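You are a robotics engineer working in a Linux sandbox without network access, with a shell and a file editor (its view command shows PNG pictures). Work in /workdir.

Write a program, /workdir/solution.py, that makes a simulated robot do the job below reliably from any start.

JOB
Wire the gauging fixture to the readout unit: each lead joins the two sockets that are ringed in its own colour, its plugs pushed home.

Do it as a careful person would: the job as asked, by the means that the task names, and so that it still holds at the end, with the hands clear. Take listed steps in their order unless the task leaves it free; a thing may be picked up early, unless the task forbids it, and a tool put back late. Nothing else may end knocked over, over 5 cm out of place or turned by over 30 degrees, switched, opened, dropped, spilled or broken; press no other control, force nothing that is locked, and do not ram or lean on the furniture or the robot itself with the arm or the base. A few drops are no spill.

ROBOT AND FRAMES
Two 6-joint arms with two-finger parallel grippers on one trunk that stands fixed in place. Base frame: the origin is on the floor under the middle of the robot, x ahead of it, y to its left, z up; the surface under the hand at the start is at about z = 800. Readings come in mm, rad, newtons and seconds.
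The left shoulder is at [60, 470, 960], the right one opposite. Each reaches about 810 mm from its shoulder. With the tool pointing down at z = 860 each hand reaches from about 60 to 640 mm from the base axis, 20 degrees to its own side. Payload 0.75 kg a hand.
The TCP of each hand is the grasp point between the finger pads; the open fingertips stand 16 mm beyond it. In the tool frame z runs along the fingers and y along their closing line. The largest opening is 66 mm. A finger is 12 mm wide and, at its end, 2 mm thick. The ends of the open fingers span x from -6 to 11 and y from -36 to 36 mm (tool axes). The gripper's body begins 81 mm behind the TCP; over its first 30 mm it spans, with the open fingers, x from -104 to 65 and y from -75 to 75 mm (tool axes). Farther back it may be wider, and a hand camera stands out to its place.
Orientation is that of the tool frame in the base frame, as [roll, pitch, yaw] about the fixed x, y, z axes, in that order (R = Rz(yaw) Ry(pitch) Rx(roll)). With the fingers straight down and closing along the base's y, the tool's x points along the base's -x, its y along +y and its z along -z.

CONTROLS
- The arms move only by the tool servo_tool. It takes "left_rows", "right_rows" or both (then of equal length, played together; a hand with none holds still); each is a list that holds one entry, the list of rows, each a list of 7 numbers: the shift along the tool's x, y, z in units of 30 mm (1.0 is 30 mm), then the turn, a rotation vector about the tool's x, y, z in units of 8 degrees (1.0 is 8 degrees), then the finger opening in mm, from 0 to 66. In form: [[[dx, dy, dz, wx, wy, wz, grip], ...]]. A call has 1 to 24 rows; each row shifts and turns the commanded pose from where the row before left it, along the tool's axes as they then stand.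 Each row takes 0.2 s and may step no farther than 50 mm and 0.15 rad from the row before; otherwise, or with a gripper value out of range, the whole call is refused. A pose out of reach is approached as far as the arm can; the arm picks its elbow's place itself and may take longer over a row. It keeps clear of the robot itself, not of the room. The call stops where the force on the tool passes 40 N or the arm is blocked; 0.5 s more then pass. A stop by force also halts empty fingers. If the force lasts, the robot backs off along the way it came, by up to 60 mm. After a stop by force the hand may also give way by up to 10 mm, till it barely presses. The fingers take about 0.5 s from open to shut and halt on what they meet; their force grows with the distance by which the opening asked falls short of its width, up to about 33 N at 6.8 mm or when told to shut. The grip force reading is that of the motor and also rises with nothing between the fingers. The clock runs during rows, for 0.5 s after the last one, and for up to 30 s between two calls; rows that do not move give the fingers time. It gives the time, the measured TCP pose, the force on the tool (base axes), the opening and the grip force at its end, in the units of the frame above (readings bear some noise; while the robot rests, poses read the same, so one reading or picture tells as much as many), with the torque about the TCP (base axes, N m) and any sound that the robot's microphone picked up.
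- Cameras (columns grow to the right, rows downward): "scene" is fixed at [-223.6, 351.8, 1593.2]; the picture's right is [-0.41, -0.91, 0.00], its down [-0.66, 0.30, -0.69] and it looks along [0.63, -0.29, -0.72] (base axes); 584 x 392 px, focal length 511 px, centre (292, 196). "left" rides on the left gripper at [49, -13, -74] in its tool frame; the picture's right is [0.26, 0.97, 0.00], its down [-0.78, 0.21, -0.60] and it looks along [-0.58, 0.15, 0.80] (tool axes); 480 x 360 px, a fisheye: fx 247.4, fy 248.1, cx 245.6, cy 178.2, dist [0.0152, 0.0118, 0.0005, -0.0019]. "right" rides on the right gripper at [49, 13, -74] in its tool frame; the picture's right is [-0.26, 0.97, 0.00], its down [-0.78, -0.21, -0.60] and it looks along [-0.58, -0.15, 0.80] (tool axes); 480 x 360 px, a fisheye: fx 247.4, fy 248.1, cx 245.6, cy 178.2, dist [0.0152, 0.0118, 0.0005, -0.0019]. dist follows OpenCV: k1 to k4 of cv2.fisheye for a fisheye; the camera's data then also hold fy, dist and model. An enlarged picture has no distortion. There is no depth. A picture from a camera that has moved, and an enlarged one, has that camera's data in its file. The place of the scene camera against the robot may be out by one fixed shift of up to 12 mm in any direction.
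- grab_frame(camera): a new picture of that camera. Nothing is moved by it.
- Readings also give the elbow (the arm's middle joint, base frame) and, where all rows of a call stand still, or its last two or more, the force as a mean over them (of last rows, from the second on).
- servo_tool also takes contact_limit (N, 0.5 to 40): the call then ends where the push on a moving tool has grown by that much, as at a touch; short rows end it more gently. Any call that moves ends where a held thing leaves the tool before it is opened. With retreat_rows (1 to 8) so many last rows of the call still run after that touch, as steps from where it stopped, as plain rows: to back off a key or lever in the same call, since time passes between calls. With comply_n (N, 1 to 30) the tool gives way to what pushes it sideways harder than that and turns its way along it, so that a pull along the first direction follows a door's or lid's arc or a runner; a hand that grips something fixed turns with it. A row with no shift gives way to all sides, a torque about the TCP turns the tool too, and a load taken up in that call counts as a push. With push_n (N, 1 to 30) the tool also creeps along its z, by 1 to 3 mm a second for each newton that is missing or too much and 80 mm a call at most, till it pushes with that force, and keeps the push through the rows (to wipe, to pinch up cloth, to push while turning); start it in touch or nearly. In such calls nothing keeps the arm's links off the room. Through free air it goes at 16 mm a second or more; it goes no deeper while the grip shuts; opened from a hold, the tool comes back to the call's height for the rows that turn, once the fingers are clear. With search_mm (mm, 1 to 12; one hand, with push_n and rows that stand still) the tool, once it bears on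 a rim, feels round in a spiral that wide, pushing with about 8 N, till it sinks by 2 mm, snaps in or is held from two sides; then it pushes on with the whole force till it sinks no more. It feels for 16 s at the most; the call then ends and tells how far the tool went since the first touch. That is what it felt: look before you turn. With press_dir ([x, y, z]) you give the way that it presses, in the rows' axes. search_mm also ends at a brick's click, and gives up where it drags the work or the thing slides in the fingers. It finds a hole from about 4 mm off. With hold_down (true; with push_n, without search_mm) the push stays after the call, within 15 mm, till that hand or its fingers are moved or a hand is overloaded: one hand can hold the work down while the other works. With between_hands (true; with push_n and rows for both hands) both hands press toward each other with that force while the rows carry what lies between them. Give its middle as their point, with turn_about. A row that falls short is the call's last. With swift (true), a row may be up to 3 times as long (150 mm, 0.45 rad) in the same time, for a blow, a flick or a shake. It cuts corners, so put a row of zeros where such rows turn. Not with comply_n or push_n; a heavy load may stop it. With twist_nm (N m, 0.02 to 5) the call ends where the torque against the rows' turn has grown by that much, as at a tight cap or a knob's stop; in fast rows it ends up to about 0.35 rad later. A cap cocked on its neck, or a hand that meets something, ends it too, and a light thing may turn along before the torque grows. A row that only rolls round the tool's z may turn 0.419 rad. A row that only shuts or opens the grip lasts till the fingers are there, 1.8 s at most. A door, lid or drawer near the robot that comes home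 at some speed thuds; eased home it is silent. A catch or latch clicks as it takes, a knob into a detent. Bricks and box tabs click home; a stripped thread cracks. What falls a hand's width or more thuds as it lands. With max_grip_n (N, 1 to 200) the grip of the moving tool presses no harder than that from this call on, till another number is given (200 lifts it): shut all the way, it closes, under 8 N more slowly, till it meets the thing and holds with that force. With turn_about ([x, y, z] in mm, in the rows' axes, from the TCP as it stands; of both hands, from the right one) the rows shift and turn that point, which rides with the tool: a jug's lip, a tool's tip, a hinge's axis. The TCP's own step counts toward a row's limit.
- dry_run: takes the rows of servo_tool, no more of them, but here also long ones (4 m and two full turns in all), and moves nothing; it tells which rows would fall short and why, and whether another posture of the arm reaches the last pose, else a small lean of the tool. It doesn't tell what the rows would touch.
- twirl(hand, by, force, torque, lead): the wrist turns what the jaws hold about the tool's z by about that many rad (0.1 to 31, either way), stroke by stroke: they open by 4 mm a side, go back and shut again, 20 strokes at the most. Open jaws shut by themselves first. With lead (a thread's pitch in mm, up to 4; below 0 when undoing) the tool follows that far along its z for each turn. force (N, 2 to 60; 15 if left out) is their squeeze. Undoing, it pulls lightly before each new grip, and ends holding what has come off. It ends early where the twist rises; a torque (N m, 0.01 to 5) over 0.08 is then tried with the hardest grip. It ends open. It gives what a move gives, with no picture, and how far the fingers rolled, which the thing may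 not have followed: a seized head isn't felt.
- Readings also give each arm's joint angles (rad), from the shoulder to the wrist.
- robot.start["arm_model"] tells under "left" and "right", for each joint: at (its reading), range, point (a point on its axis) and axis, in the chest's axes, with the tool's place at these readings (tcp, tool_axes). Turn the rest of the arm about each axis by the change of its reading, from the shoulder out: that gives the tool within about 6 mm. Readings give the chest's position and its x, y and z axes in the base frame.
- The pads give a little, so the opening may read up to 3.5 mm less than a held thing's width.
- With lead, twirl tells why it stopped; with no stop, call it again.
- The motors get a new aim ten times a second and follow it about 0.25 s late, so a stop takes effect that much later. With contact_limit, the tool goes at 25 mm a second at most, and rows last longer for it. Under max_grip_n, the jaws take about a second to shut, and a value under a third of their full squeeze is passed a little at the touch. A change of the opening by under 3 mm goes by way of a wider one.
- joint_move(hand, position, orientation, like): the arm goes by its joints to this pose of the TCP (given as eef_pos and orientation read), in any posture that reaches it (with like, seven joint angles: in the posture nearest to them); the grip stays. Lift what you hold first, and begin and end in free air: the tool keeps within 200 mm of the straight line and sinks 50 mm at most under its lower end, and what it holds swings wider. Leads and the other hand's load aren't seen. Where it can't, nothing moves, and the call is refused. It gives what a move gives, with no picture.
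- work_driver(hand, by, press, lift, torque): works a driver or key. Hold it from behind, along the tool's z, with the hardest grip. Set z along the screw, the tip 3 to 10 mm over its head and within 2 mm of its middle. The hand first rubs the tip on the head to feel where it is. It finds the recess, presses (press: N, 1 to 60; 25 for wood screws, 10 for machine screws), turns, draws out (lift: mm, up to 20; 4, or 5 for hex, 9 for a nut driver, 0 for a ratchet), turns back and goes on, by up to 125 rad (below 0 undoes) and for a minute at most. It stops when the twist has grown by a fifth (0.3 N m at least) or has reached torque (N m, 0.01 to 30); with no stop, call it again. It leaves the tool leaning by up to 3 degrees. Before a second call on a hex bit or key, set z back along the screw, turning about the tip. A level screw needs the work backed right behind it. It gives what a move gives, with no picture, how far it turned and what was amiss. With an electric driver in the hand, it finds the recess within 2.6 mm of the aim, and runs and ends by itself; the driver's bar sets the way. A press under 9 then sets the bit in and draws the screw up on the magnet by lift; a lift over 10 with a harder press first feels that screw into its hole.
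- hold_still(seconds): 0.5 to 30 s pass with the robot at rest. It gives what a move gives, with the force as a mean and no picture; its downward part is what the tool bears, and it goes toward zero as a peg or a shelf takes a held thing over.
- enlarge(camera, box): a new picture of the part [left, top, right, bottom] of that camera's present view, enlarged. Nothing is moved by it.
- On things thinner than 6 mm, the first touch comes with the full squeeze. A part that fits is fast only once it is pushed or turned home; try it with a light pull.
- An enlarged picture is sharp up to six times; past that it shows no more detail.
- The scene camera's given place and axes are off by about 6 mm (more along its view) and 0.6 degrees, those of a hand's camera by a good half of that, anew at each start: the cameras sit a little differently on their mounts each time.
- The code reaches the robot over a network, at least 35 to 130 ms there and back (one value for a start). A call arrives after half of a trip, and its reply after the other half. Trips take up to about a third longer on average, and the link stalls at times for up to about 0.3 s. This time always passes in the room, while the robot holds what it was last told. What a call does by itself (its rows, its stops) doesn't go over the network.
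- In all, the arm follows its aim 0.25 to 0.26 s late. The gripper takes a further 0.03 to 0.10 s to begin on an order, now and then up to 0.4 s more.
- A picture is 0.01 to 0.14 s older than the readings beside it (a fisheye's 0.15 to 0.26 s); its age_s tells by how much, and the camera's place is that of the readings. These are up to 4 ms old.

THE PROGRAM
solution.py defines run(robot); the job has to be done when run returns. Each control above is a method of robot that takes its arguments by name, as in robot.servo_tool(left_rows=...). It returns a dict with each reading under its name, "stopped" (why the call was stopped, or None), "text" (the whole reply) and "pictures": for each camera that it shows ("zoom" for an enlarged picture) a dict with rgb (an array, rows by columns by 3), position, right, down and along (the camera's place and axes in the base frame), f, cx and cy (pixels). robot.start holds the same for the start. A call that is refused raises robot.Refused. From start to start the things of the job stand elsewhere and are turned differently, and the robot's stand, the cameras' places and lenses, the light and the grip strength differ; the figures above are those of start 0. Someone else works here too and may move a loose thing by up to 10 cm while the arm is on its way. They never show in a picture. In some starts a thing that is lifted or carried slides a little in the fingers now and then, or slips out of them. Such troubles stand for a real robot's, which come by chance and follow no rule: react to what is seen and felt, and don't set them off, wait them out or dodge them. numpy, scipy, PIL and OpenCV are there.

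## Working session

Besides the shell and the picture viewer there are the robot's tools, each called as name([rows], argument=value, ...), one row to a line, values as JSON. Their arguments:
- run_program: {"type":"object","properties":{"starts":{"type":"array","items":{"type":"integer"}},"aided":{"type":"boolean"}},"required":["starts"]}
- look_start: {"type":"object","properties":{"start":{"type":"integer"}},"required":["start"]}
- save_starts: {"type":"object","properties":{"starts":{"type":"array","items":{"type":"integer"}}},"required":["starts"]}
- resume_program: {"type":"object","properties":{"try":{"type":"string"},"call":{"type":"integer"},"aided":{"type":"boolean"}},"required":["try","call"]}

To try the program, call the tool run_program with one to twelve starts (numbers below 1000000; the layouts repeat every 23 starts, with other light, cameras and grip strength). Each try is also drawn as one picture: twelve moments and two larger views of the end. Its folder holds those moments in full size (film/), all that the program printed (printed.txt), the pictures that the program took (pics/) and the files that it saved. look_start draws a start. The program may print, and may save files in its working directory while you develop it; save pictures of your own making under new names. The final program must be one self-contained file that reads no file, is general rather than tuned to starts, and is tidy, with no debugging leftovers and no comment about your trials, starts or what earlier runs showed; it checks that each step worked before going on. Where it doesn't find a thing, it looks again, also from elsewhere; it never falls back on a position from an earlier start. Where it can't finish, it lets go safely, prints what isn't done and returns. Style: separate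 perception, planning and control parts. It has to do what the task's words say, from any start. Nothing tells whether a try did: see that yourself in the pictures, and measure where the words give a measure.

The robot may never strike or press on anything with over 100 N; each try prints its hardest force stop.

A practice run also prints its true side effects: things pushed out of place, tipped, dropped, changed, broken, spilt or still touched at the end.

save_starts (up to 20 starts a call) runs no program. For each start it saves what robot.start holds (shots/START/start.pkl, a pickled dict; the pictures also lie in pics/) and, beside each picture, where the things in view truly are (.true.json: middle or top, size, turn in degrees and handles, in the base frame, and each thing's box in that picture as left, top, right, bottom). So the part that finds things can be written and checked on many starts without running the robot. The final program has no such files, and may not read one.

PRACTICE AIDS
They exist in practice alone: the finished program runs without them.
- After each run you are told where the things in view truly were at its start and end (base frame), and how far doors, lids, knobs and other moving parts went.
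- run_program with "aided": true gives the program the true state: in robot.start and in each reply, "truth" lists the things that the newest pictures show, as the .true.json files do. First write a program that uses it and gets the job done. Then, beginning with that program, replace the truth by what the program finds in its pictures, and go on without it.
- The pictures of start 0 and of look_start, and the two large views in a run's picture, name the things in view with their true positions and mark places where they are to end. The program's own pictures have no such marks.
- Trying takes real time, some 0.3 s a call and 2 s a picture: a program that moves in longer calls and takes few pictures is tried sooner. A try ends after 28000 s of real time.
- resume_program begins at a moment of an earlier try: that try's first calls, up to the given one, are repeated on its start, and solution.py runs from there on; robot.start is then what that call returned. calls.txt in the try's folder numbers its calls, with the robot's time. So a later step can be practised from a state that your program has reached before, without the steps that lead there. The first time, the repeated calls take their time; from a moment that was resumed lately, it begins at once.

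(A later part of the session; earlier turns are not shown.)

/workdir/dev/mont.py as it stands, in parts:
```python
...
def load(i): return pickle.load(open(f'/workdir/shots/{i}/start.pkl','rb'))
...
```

View /workdir/view/m0.png

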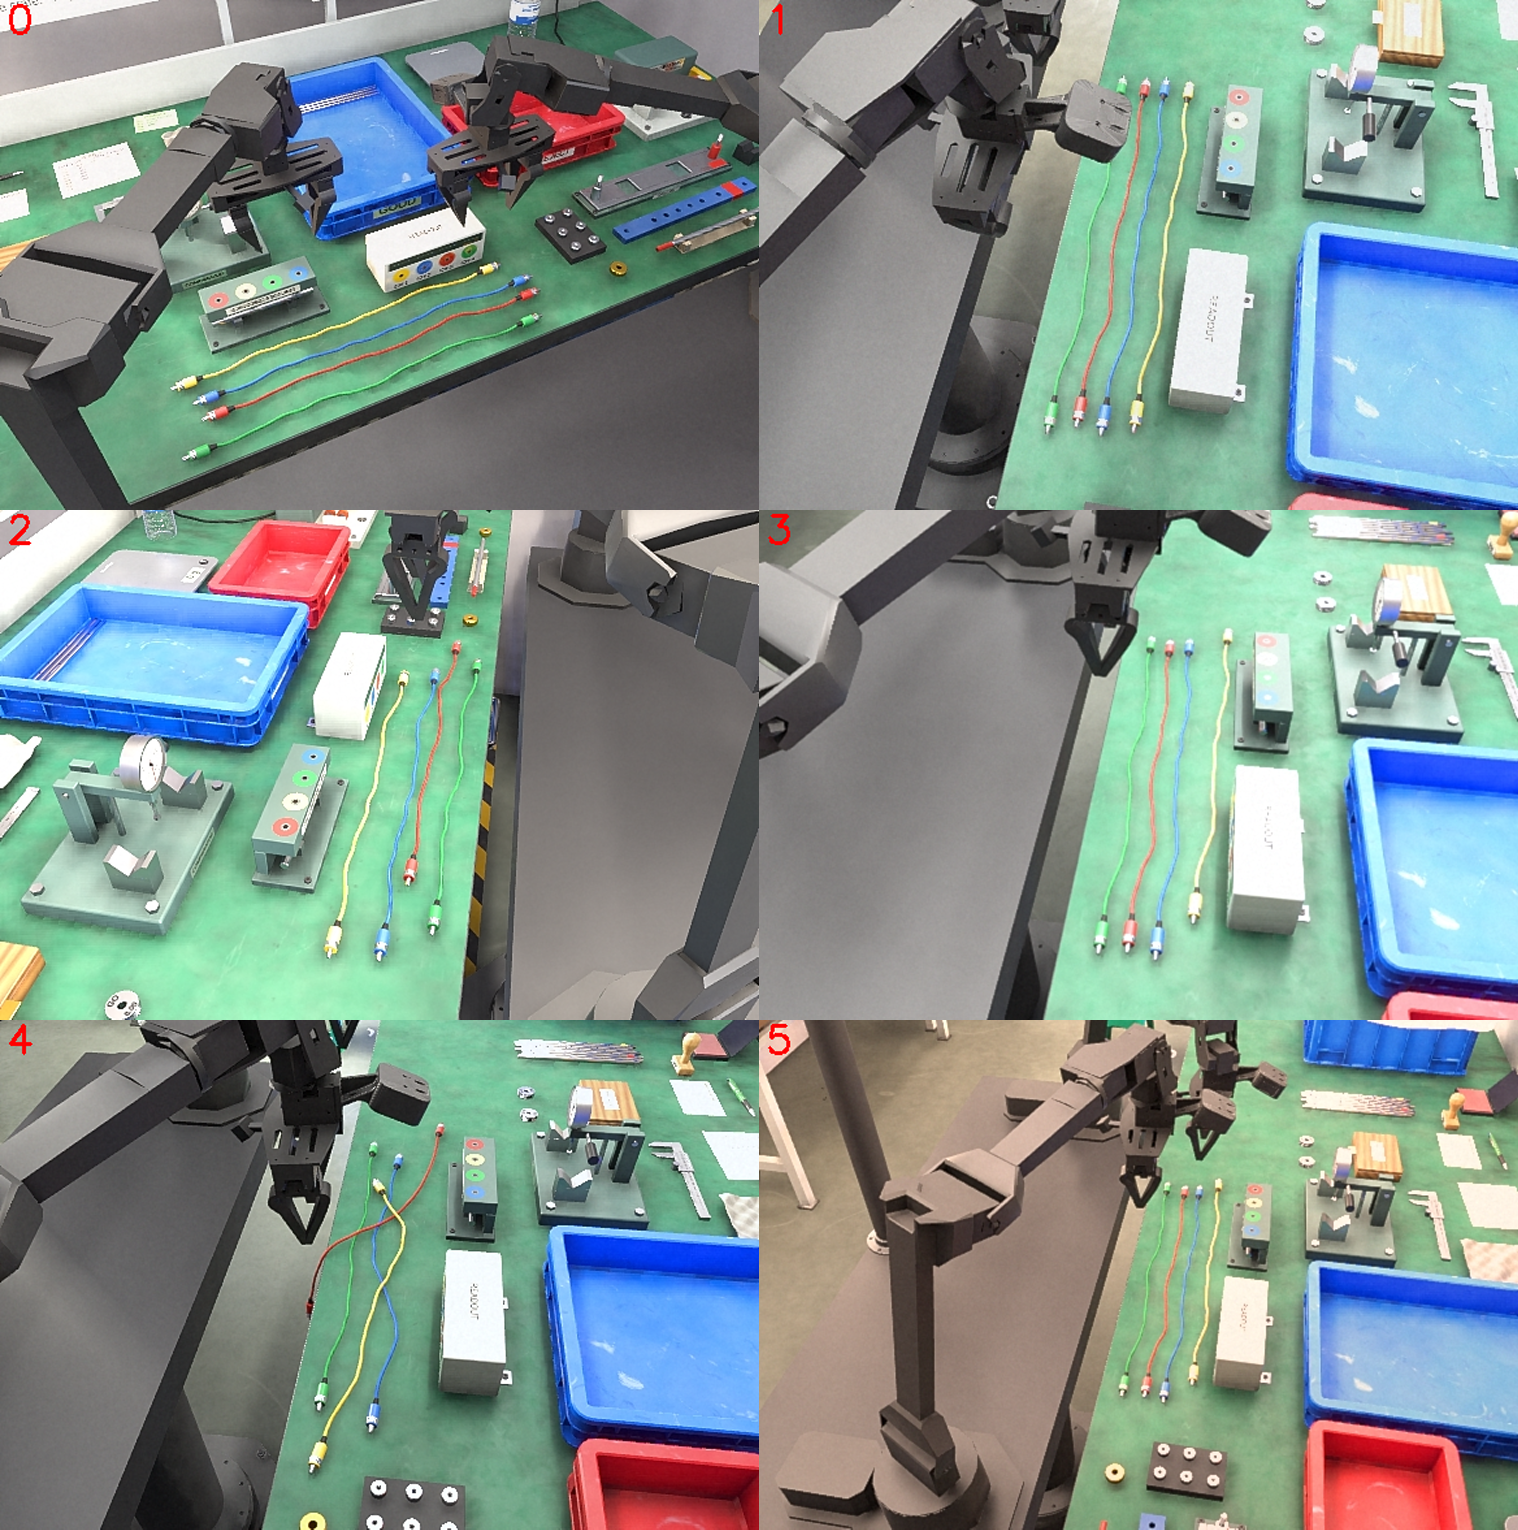

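View /workdir/view/m1.png

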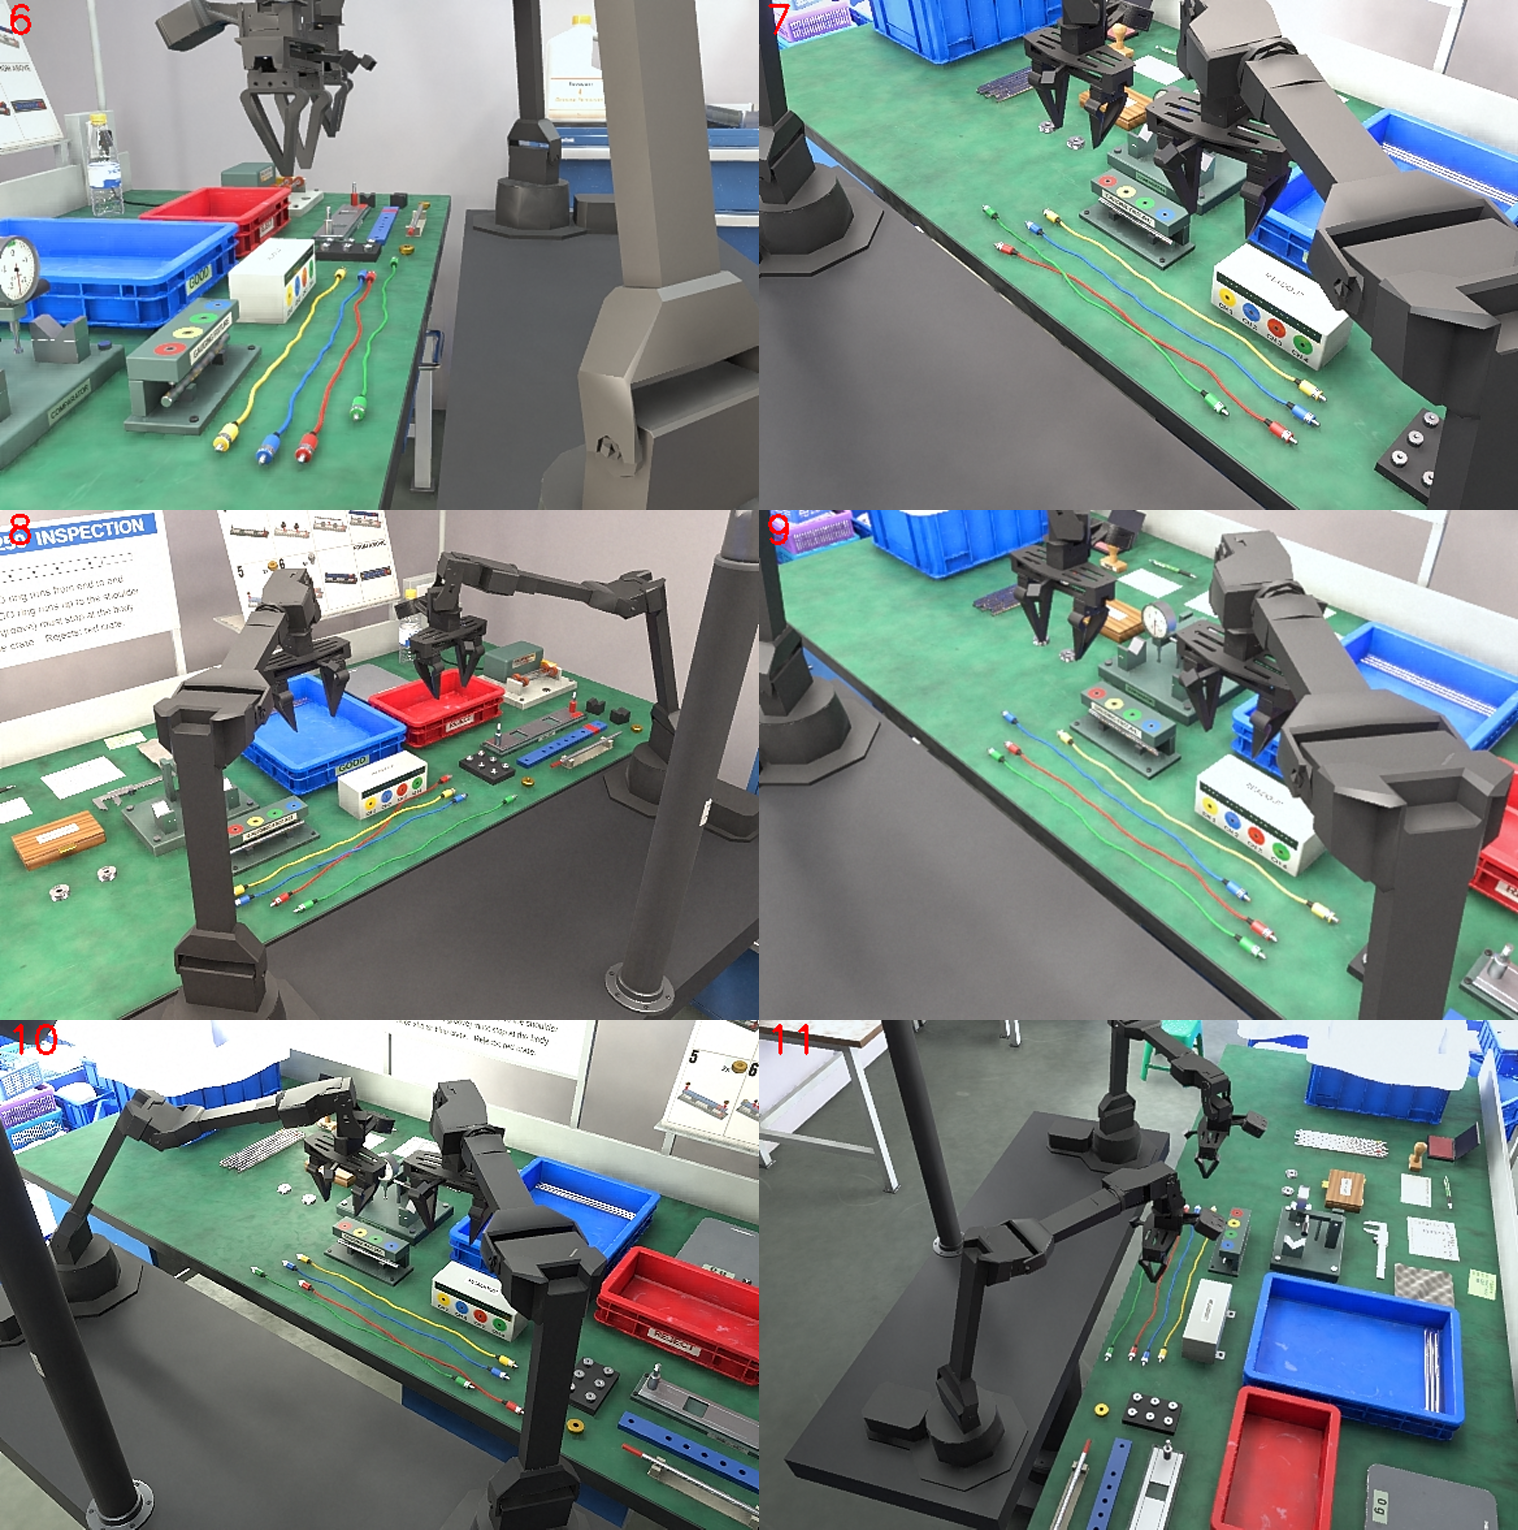

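View /workdir/view/m2.png

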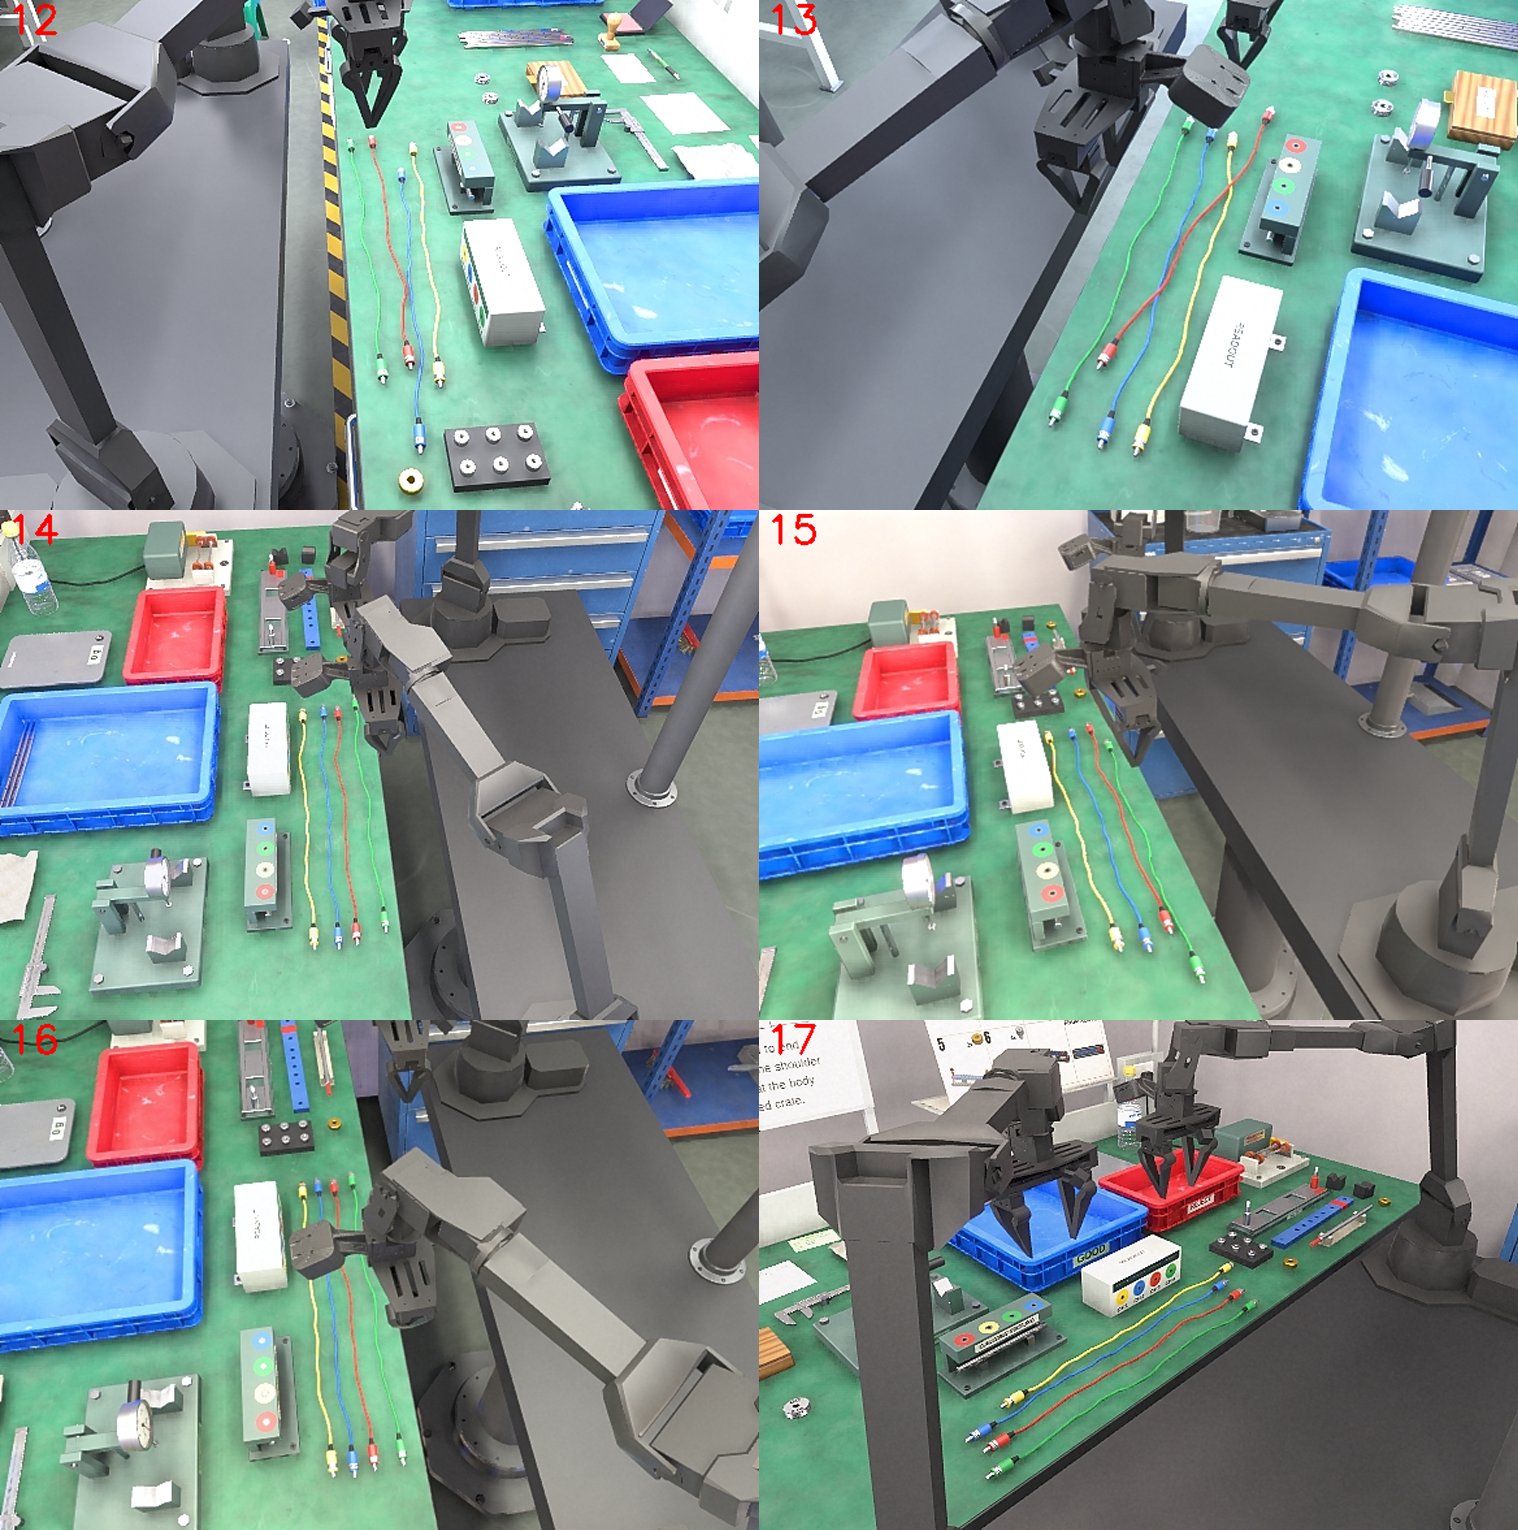

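View /workdir/view/m3.png

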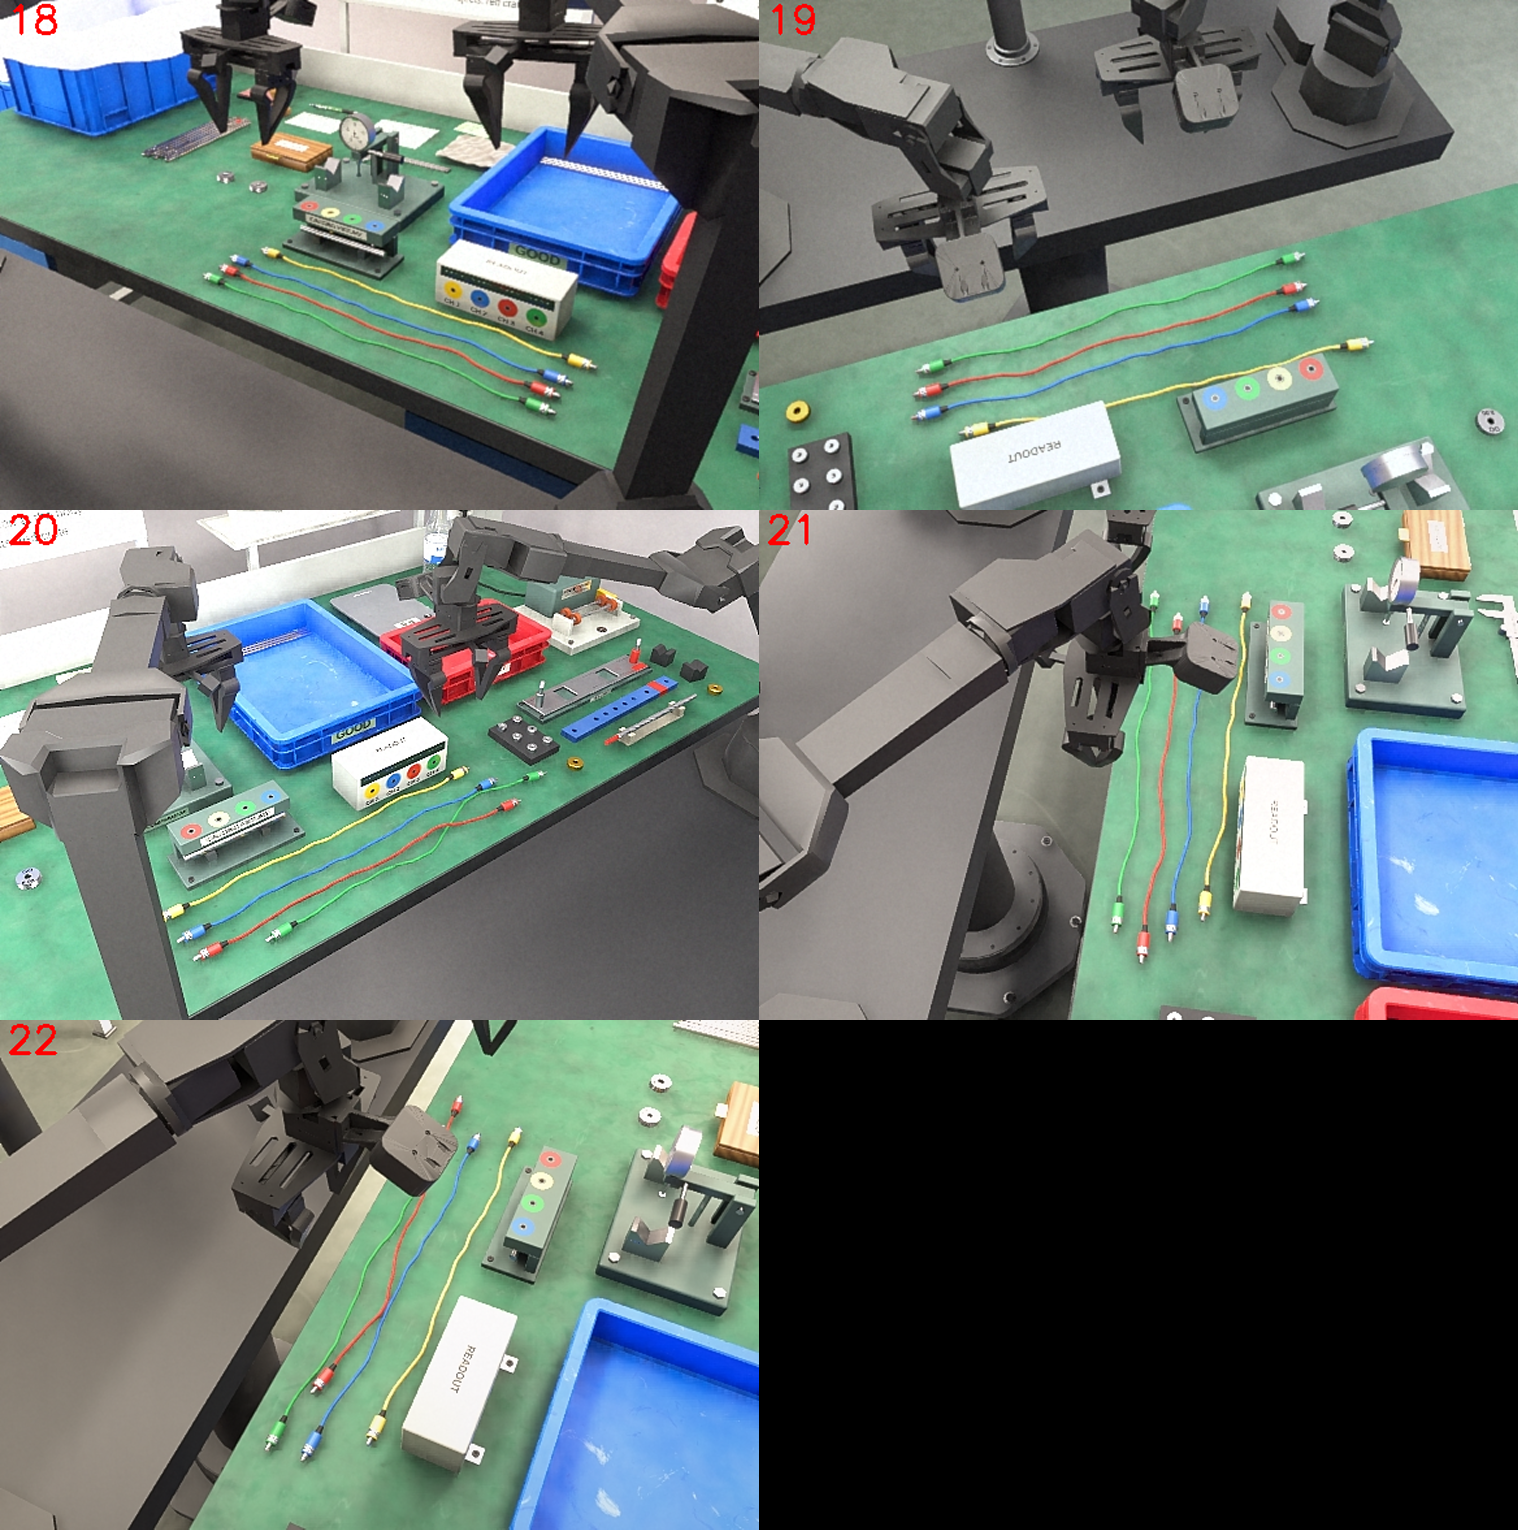

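```bash
cd /workdir; python3 - <<'E'
import json,pickle
for i in range(23):
    T={}
    for c in ('scene','left','right'):
        for t in json.load(open(f'shots/{i}/pics/000_{c}.true.json'))['things']:
            T[(t['name'],tuple(t['centre']))]=t
    s=pickle.load(open(f'shots/{i}/start.pkl','rb'))
    print(i, s['pictures']['scene']['position'], round(s['pictures']['scene']['f']), s['chest position'], s['arm_model']['left']['point'][1], s['arm_model']['right']['point'][1])
    print('   ', ' '.join(f"{k[0][0]}{tuple(int(x) for x in k[1])}y{int(t['yaw'])}"+(f"T{t['tilt']}" if t['tilt']!=90 else '') for k,t in sorted(T.items()) if 'plug' in k[0]))
print({k[0] for k in T})
E
```

```text
0 [-223.6  351.8 1593.2] 511 [0.1, 0.0, 960.1] [60.0, 470.0, 0.0] [60.0, -470.0, 0.0]
    b(321, -129, 806)y180 b(321, 369, 806)y0 g(247, 400, 806)y0 g(248, -97, 806)y-180 r(292, -124, 806)y180 r(292, 364, 806)y0 y(357, 390, 806)y1 y(364, -97, 806)y-179
1 [ 441.9 -394.4 1603.7] 538 [0.0, 0.2, 960.0] [60.0, 470.0, 0.0] [60.0, -470.0, 0.0]
    b(371, -179, 806)y180 b(371, 319, 806)y0 g(307, 312, 806)y0 g(310, -186, 806)y-180 r(342, -174, 806)y180 r(342, 314, 806)y0 y(406, 319, 806)y0 y(407, -169, 806)y-180
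2 [ 231.1  758.1 1416.5] 538 [-0.1, 0.1, 960.1] [60.0, 470.0, 0.0] [60.0, -470.0, 0.0]
    b(306, 349, 806)y1 b(313, -149, 806)y-179 g(250, -189, 806)y179 g(257, 308, 806)y-1 r(288, -240, 806)y180 r(292, 248, 806)y0 y(357, 354, 806)y0 y(359, -133, 806)y-180
3 [ 345.8 -600.2 1464.1] 538 [-0.2, 0.0, 959.9] [60.0, 470.0, 0.0] [60.0, -470.0, 0.0]
    b(321, -229, 806)y180 b(321, 269, 806)y0 g(263, -229, 806)y180 g(263, 269, 806)y0 r(292, -224, 806)y180 r(292, 264, 806)y0 y(357, -183, 806)y177 y(378, 304, 806)y-2
4 [ 457.5 -529.4 1434.1] 484 [-0.0, -0.2, 959.9] [60.0, 470.0, 0.0] [60.0, -470.0, 0.0]
    b(408, 342, 806)y-6 b(419, -147, 806)y177 g(356, -125, 806)y179 g(362, 372, 806)y-1 r(296, 93, 701)y136T8 r(474, 444, 807)y-8 y(364, -202, 806)y170 y(383, 269, 807)y15T87
5 [ 379.5 -868.4 1674.8] 538 [-0.0, -0.0, 959.9] [60.0, 470.0, 0.0] [60.0, -470.0, 0.0]
    b(321, -229, 806)y180 b(321, 269, 806)y0 g(255, 270, 806)y0 g(258, -227, 806)y-180 r(292, -224, 806)y180 r(292, 264, 806)y0 y(357, 298, 806)y0 y(360, -189, 806)y-180
6 [ 160.3  770.4 1124.8] 538 [0.1, 0.2, 960.1] [60.0, 470.0, 0.0] [60.0, -470.0, 0.0]
    b(323, 269, 806)y180 b(325, -229, 806)y1 g(260, 189, 806)y3 g(286, -307, 806)y-176 r(292, 263, 806)y0 r(311, -224, 806)y-178 y(359, -233, 806)y179 y(365, 255, 806)y-1
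7 [-172.3 -442.9 1481.7] 538 [-0.0, -0.0, 960.0] [60.0, 470.0, 0.0] [60.0, -470.0, 0.0]
    b(321, -229, 806)y180 b(321, 269, 806)y0 g(260, -146, 806)y174 g(297, 350, 806)y-6 r(259, 259, 806)y15 r(282, -225, 806)y179 y(357, -214, 806)y180 y(360, 273, 806)y0
8 [-519.4  690.3 1577.2] 538 [0.0, 0.1, 960.0] [60.0, 470.0, 0.0] [60.0, -470.0, 0.0]
    b(321, -179, 806)y180 b(321, 319, 806)y0 g(245, 244, 806)y1 g(254, -254, 806)y-179 r(284, 266, 806)y8 r(394, -207, 806)y-175 y(350, -173, 806)y-180 y(350, 314, 806)y0
9 [-178.9 -475.6 1502.2] 538 [-0.0, 0.1, 960.0] [60.0, 470.0, 0.0] [60.0, -470.0, 0.0]
    b(318, -164, 806)y178 b(337, 333, 806)y-2 g(263, -229, 806)y180 g(263, 269, 806)y0 r(292, -224, 806)y180 r(292, 264, 806)y0 y(366, -260, 806)y-178 y(368, 227, 806)y-6
10 [-433.9 -628.  1678.9] 538 [0.1, 0.1, 959.9] [60.0, 470.0, 0.0] [60.0, -470.0, 0.0]
    b(355, -275, 806)y179 b(366, 222, 806)y-1 g(301, -238, 806)y179 g(312, 259, 806)y-1 r(302, -334, 806)y176 r(337, 153, 806)y-4 y(389, -272, 806)y178 y(401, 215, 806)y-1
11 [  551.5 -1062.   1982.8] 538 [0.1, 0.2, 959.9] [60.0, 470.0, 0.0] [60.0, -470.0, 0.0]
    b(321, -179, 806)y180 b(321, 319, 806)y0 g(244, -188, 806)y179 g(251, 309, 806)y-1 r(292, -174, 806)y180 r(292, 314, 806)y0 y(352, -161, 806)y179 y(360, 326, 806)y-1
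12 [ 259.6 -737.  1458.4] 481 [-0.1, -0.2, 960.1] [60.0, 470.0, 0.0] [60.0, -470.0, 0.0]
    b(340, -375, 806)y176 b(376, 121, 806)y-4 g(295, 218, 806)y1 g(305, -279, 806)y-179 r(335, 226, 806)y1 r(341, -261, 806)y-179 y(376, -290, 806)y176 y(406, 196, 806)y-4
13 [ 458.  -466.9 1516.8] 538 [0.1, 0.0, 959.9] [60.0, 470.0, 0.0] [60.0, -470.0, 0.0]
    b(299, 322, 806)y2 b(318, -176, 806)y-178 g(259, -169, 806)y180 g(260, 328, 806)y0 r(286, -87, 806)y171 r(371, 390, 806)y-4 y(333, 314, 806)y10 y(357, -172, 806)y-179
14 [ 363.9  734.9 1819.4] 538 [0.0, 0.2, 960.0] [60.0, 470.0, 0.0] [60.0, -470.0, 0.0]
    b(371, -279, 806)y180 b(371, 219, 806)y0 g(295, 198, 806)y1 g(305, -299, 806)y-179 r(342, -274, 806)y180 r(342, 214, 806)y0 y(409, 216, 806)y1 y(413, -272, 806)y-180
15 [ 513.6  740.8 1420.4] 431 [-0.0, 0.0, 960.2] [60.0, 470.0, 0.0] [60.0, -470.0, 0.0]
    b(371, -179, 806)y180 b(371, 319, 806)y0 g(311, -120, 806)y179 g(322, 378, 806)y-1 r(333, -188, 806)y180 r(336, 299, 806)y0 y(407, 308, 806)y1 y(417, -180, 806)y-179
16 [ 416.4  409.4 1625.2] 444 [-0.1, -0.0, 960.1] [60.0, 470.0, 0.0] [60.0, -470.0, 0.0]
    b(421, -279, 806)y180 b(421, 219, 806)y0 g(352, 213, 806)y1 g(357, -285, 806)y-179 r(392, -274, 806)y180 r(392, 214, 806)y0 y(450, -274, 806)y180 y(450, 214, 806)y0
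17 [-224.8  543.1 1394.9] 481 [0.0, -0.0, 960.1] [60.0, 470.0, 0.0] [60.0, -470.0, 0.0]
    b(321, -229, 806)y180 b(321, 269, 806)y0 g(245, -213, 806)y179 g(252, 284, 806)y-1 r(283, -224, 806)y179 r(290, 263, 806)y-1 y(341, 202, 806)y1 y(351, -286, 806)y-179
18 [-282.9 -493.6 1380.6] 538 [-0.0, -0.1, 959.9] [60.0, 470.0, 0.0] [60.0, -470.0, 0.0]
    b(371, -329, 806)y180 b(371, 169, 806)y0 g(313, -329, 806)y180 g(313, 169, 806)y0 r(342, -324, 806)y180 r(342, 164, 806)y0 y(414, -345, 806)y180 y(414, 143, 806)y0
19 [ 744.1  -76.9 1642.4] 538 [0.2, 0.0, 959.9] [60.0, 470.0, 0.0] [60.0, -470.0, 0.0]
    b(371, -229, 806)y180 b(371, 269, 806)y0 g(297, 282, 806)y2 g(311, -215, 806)y-178 r(342, -224, 806)y180 r(342, 264, 806)y0 y(408, -177, 806)y176 y(443, 309, 806)y-8
20 [-240.   488.8 1524.9] 524 [0.1, 0.1, 959.9] [60.0, 470.0, 0.0] [60.0, -470.0, 0.0]
    b(321, -129, 806)y179 b(321, 369, 806)y0 g(259, 278, 806)y4 g(292, -206, 806)y166 r(265, -123, 806)y174 r(284, 363, 806)y-1 y(367, -110, 806)y180 y(367, 378, 806)y0
21 [ 411.4 -495.8 1615. ] 538 [0.2, 0.2, 960.0] [60.0, 470.0, 0.0] [60.0, -470.0, 0.0]
    b(421, -229, 806)y180 b(421, 269, 806)y0 g(344, 270, 806)y2 g(357, -227, 806)y-179 r(383, 229, 806)y1 r(391, -258, 806)y-179 y(457, -201, 806)y177 y(484, 286, 806)y-3
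22 [ 474.4 -397.6 1566.9] 538 [-0.1, 0.1, 959.9] [60.0, 470.0, 0.0] [60.0, -470.0, 0.0]
    b(299, -189, 806)y177 b(312, 309, 806)y-1 g(257, -194, 806)y180 g(259, 303, 806)y1 r(263, 371, 806)y5 r(277, -113, 806)y169 y(357, -143, 806)y179 y(364, 345, 806)y-1
{'green plug', 'green lead', 'blue lead', 'red lead', 'dial arm', 'yellow plug', 'yellow lead', 'blue plug', 'drill bush', 'dial plunger', 'red plug'}
```

```bash
cd /workdir; cat > solution.py <<'E'
import numpy as np, time, pickle, os
from scipy.spatial.transform import Rotation as Rot
def pose(r,h):
    return np.array(r[h+'_eef_pos']), Rot.from_euler('xyz',r[h+'_orientation']).as_matrix()
def rows_to(p0,R0,p1,R1,g,v=30,w=0.13):
    rv=Rot.from_matrix(R0.T@R1).as_rotvec()
    n=int(max(1,np.ceil(np.linalg.norm(p1-p0)/v),np.ceil(np.linalg.norm(rv)/w)))
    rows=[];R=R0
    for i in range(n):
        rows.append([*(R.T@(p1-p0)/n/30),*(rv/n/np.radians(8)),g])
        R=R@Rot.from_rotvec(rv/n).as_matrix()
    return [[float(x) for x in r] for r in rows]
def down(yaw=0,a=0):
    return Rot.from_euler('z',yaw,degrees=True).as_matrix()@Rot.from_euler('y',-a,degrees=True).as_matrix()@np.diag([-1.,1,-1])
def run(robot):
    print(os.getcwd(), os.listdir('.'), os.path.exists('/workdir/dev'), os.cpu_count())
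    print([x for x in dir(robot) if not x.startswith('_')])
    r=robot.start
    print(r.keys())
    cmd={h:pose(r,h) for h in ('left','right')}
    def go(h,p,R,g):
        t=time.time()
        p=np.array(p,float)
        r=robot.servo_tool(**{h+'_rows':[rows_to(*cmd[h],p,R,g)]})
        cmd[h]=(p,R)
        q,Q=pose(r,h)
        print('go',h,p,'err',(q-p).round(1),np.degrees(Rot.from_matrix(Q@R.T).as_rotvec()).round(2),r[h+'_force'],r['t'],'real',round(time.time()-t,2),list(r.get('pictures',{})))
        return r
    def pic(c,box=None):
        t=time.time()
        r=robot.grab_frame(camera=c) if box is None else robot.enlarge(camera=c,box=box)
        print('pic',c,box,round(time.time()-t,2),r.get('t'),{k:{a:(b if a!='rgb' else b.shape) for a,b in p.items()} for k,p in r['pictures'].items()})
        return r
    r=go('left',[400,250,960],down(),66); print(r['text'])
    r=pic('left'); print(r['text'], r.keys())
    r=pic('left',[160,60,320,180]); print(r['text'], r.keys())
    r=go('left',[400,250,960],down(),0)
    pic('left'); pic('left',[180,100,300,190])
    r=go('left',[300,370,870],down(),40)
    pic('left'); pic('left',[120,20,360,200])
    for k in range(4): go('left',[300+k+1,370,870],down(),40)
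    for k in range(4): go('left',[304-2*k-2,370,870],down(),40)
    r=go('right',[300,-20,900],down(0,35),66)
    pic('right'); pic('right',[120,20,360,200])
    r=go('right',[350,-20,850],down(0,35),30)
    pic('right'); pic('right',[120,60,360,240])
    pic('scene')
    pic('scene',[140,200,260,290]); pic('scene',[270,150,400,240])
E
```

```text
(no output)
```

run_program(starts=[0], aided=true)

```text
start 0: the program ran to its end; ended at 15 s after 26 calls; force stops 0; side effects: none; picture: runs/004_start0/film.png
truly, at the start (base frame, mm): green lead middle [251.0, 151.0, 802.0]; green plug middle [247.0, 400.0, 806.0], turned 0.0 degrees; green plug middle [248.0, -97.0, 806.0], turned -180.0 degrees; red lead middle [295.0, 120.0, 803.0]; red plug middle [292.0, 364.0, 806.0], turned 0.0 degrees; red plug middle [292.0, -124.0, 806.0], turned 180.0 degrees; blue lead middle [325.0, 120.0, 803.0]; blue plug middle [321.0, 369.0, 806.0], turned 0.0 degrees; blue plug middle [321.0, -129.0, 806.0], turned 180.0 degrees; yellow lead middle [364.0, 147.0, 803.0]; yellow plug middle [357.0, 390.0, 806.0], turned 1.0 degrees; yellow plug middle [364.0, -97.0, 806.0], turned -179.0 degrees; dial arm middle [588.0, 316.0, 925.0], turned to -0.0 degrees (shut 0.0, open 100.0); drill bush middle [334.0, -240.0, 815.0], turned -90.0 degrees; drill bush middle [370.0, -240.0, 815.0], turned -90.0 degrees; drill bush middle [406.0, -240.0, 815.0], turned -90.0 degrees
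truly, at the end (base frame, mm): green lead middle [251.0, 151.0, 802.0]; green plug middle [247.0, 400.0, 806.0], turned 0.0 degrees; green plug middle [248.0, -97.0, 806.0], turned -180.0 degrees; red lead middle [295.0, 120.0, 803.0]; red plug middle [292.0, 364.0, 806.0], turned 0.0 degrees; red plug middle [292.0, -124.0, 806.0], turned 180.0 degrees; blue lead middle [325.0, 120.0, 803.0]; blue plug middle [321.0, 369.0, 806.0], turned 0.0 degrees; blue plug middle [321.0, -129.0, 806.0], turned 180.0 degrees; yellow lead middle [364.0, 147.0, 803.0]; yellow plug middle [357.0, 390.0, 806.0], turned 1.0 degrees; yellow plug middle [364.0, -97.0, 806.0], turned -179.0 degrees; drill bush middle [334.0, -240.0, 815.0], turned -90.0 degrees; drill bush middle [370.0, -240.0, 815.0], turned -90.0 degrees; drill bush middle [406.0, -240.0, 815.0], turned -90.0 degrees; drill bush middle [334.0, -276.0, 815.0], turned -90.0 degrees
truly, parts that move: dial arm turns from 0 (shut) to 100 (open) degrees: -0 at the start, -0 to -0 on the way, -0 at the end; dial needle turns from 0 (shut) to 576 (open) degrees: -0.1 at the start, -0.1 to -0.1 on the way, -0.1 at the end; dial plunger slides from 0 (shut) to 8 (open) mm: -0 at the start, -0 to -0 on the way, -0 at the end
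0.11 -0.02] [5.3, -0.8, -1.8] 11.5 real 0.99 []
go right [300. -20. 900.] err [0.3 1.7 6.8] [ 0.97 -0.02 -0.33] [0.9, 1.3, 2.3] 13.1 real 0.93 []
pic right None 1.87 None {'right': {'position': array([219.4,  -5.9, 938.9]), 'right': array([0.2121, 0.9635, 0.1639]), 'down': array([ 0.2892, -0.222 ,  0.9312]), 'along': array([ 0.9335, -0.1501, -0.3256]), 'f': 247.4, 'cx': 245.6, 'cy': 178.2, 'fy': 248.1, 'dist': array([ 0.0152,  0.0118,  0.0005, -0.0019]), 'model': 'fisheye', 'age_s': 0.168, 'rgb': (360, 480, 3)}}
pic right [120, 20, 360, 200] 1.11 None {'zoom': {'position': array([219.6,  -6. , 938.8]), 'right': array([0.2109, 0.9637, 0.164 ]), 'down': array([ 0.2878, -0.2214,  0.9317]), 'along': array([ 0.9342, -0.1492, -0.324 ]), 'f': 392.2, 'cx': 253.1, 'cy': 380.0, 'age_s': 0.178, 'rgb': (480, 480, 3)}}
go right [350. -20. 850.] err [-2.5 -1.3  2.9] [ 0.07 -0.12 -0.27] [-3.9, -8.3, 1.5] 14.5 real 0.69 []
pic right None 1.14 None {'right': {'position': array([266. ,  -7.9, 884.6]), 'right': array([0.2114, 0.9662, 0.148 ]), 'down': array([ 0.2919, -0.2069,  0.9338]), 'along': array([ 0.9327, -0.1542, -0.3258]), 'f': 247.4, 'cx': 245.6, 'cy': 178.2, 'fy': 248.1, 'dist': array([ 0.0152,  0.0118,  0.0005, -0.0019]), 'model': 'fisheye', 'age_s': 0.173, 'rgb': (360, 480, 3)}}
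pic right [120, 60, 360, 240] 0.96 None {'zoom': {'position': array([266. ,  -7.8, 884.5]), 'right': array([0.2112, 0.9662, 0.1481]), 'down': array([ 0.2919, -0.2069,  0.9338]), 'along': array([ 0.9328, -0.154 , -0.3258]), 'f': 421.2, 'cx': 252.9, 'cy': 300.1, 'age_s': 0.173, 'rgb': (480, 480, 3)}}
pic scene None 0.71 None {'scene': {'position': array([-223.6,  351.8, 1593.2]), 'right': array([-0.4124, -0.911 ,  0.    ]), 'down': array([-0.655 ,  0.2965, -0.695 ]), 'along': array([ 0.6332, -0.2866, -0.719 ]), 'f': 511.3, 'cx': 292.0, 'cy': 196.0, 'age_s': 0.067, 'rgb': (392, 584, 3)}}
pic scene [140, 200, 260, 290] 0.7 None {'zoom': {'position': array([-223.6,  351.8, 1593.2]), 'right': array([-0.4124, -0.911 ,  0.    ]), 'down': array([-0.655 ,  0.2965, -0.695 ]), 'along': array([ 0.6332, -0.2866, -0.719 ]), 'f': 2226.8, 'cx': 692.7, 'cy': -17.4, 'age_s': 0.091, 'rgb': (392, 584, 3)}}
pic scene [270, 150, 400, 240] 0.68 None {'zoom': {'position': array([-223.6,  351.8, 1593.2]), 'right': array([-0.4124, -0.911 ,  0.    ]), 'down': array([-0.655 ,  0.2965, -0.695 ]), 'along': array([ 0.6332, -0.2866, -0.719 ]), 'f': 2226.8, 'cx': 104.7, 'cy': 200.4, 'age_s': 0.058, 'rgb': (392, 584, 3)}}
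```

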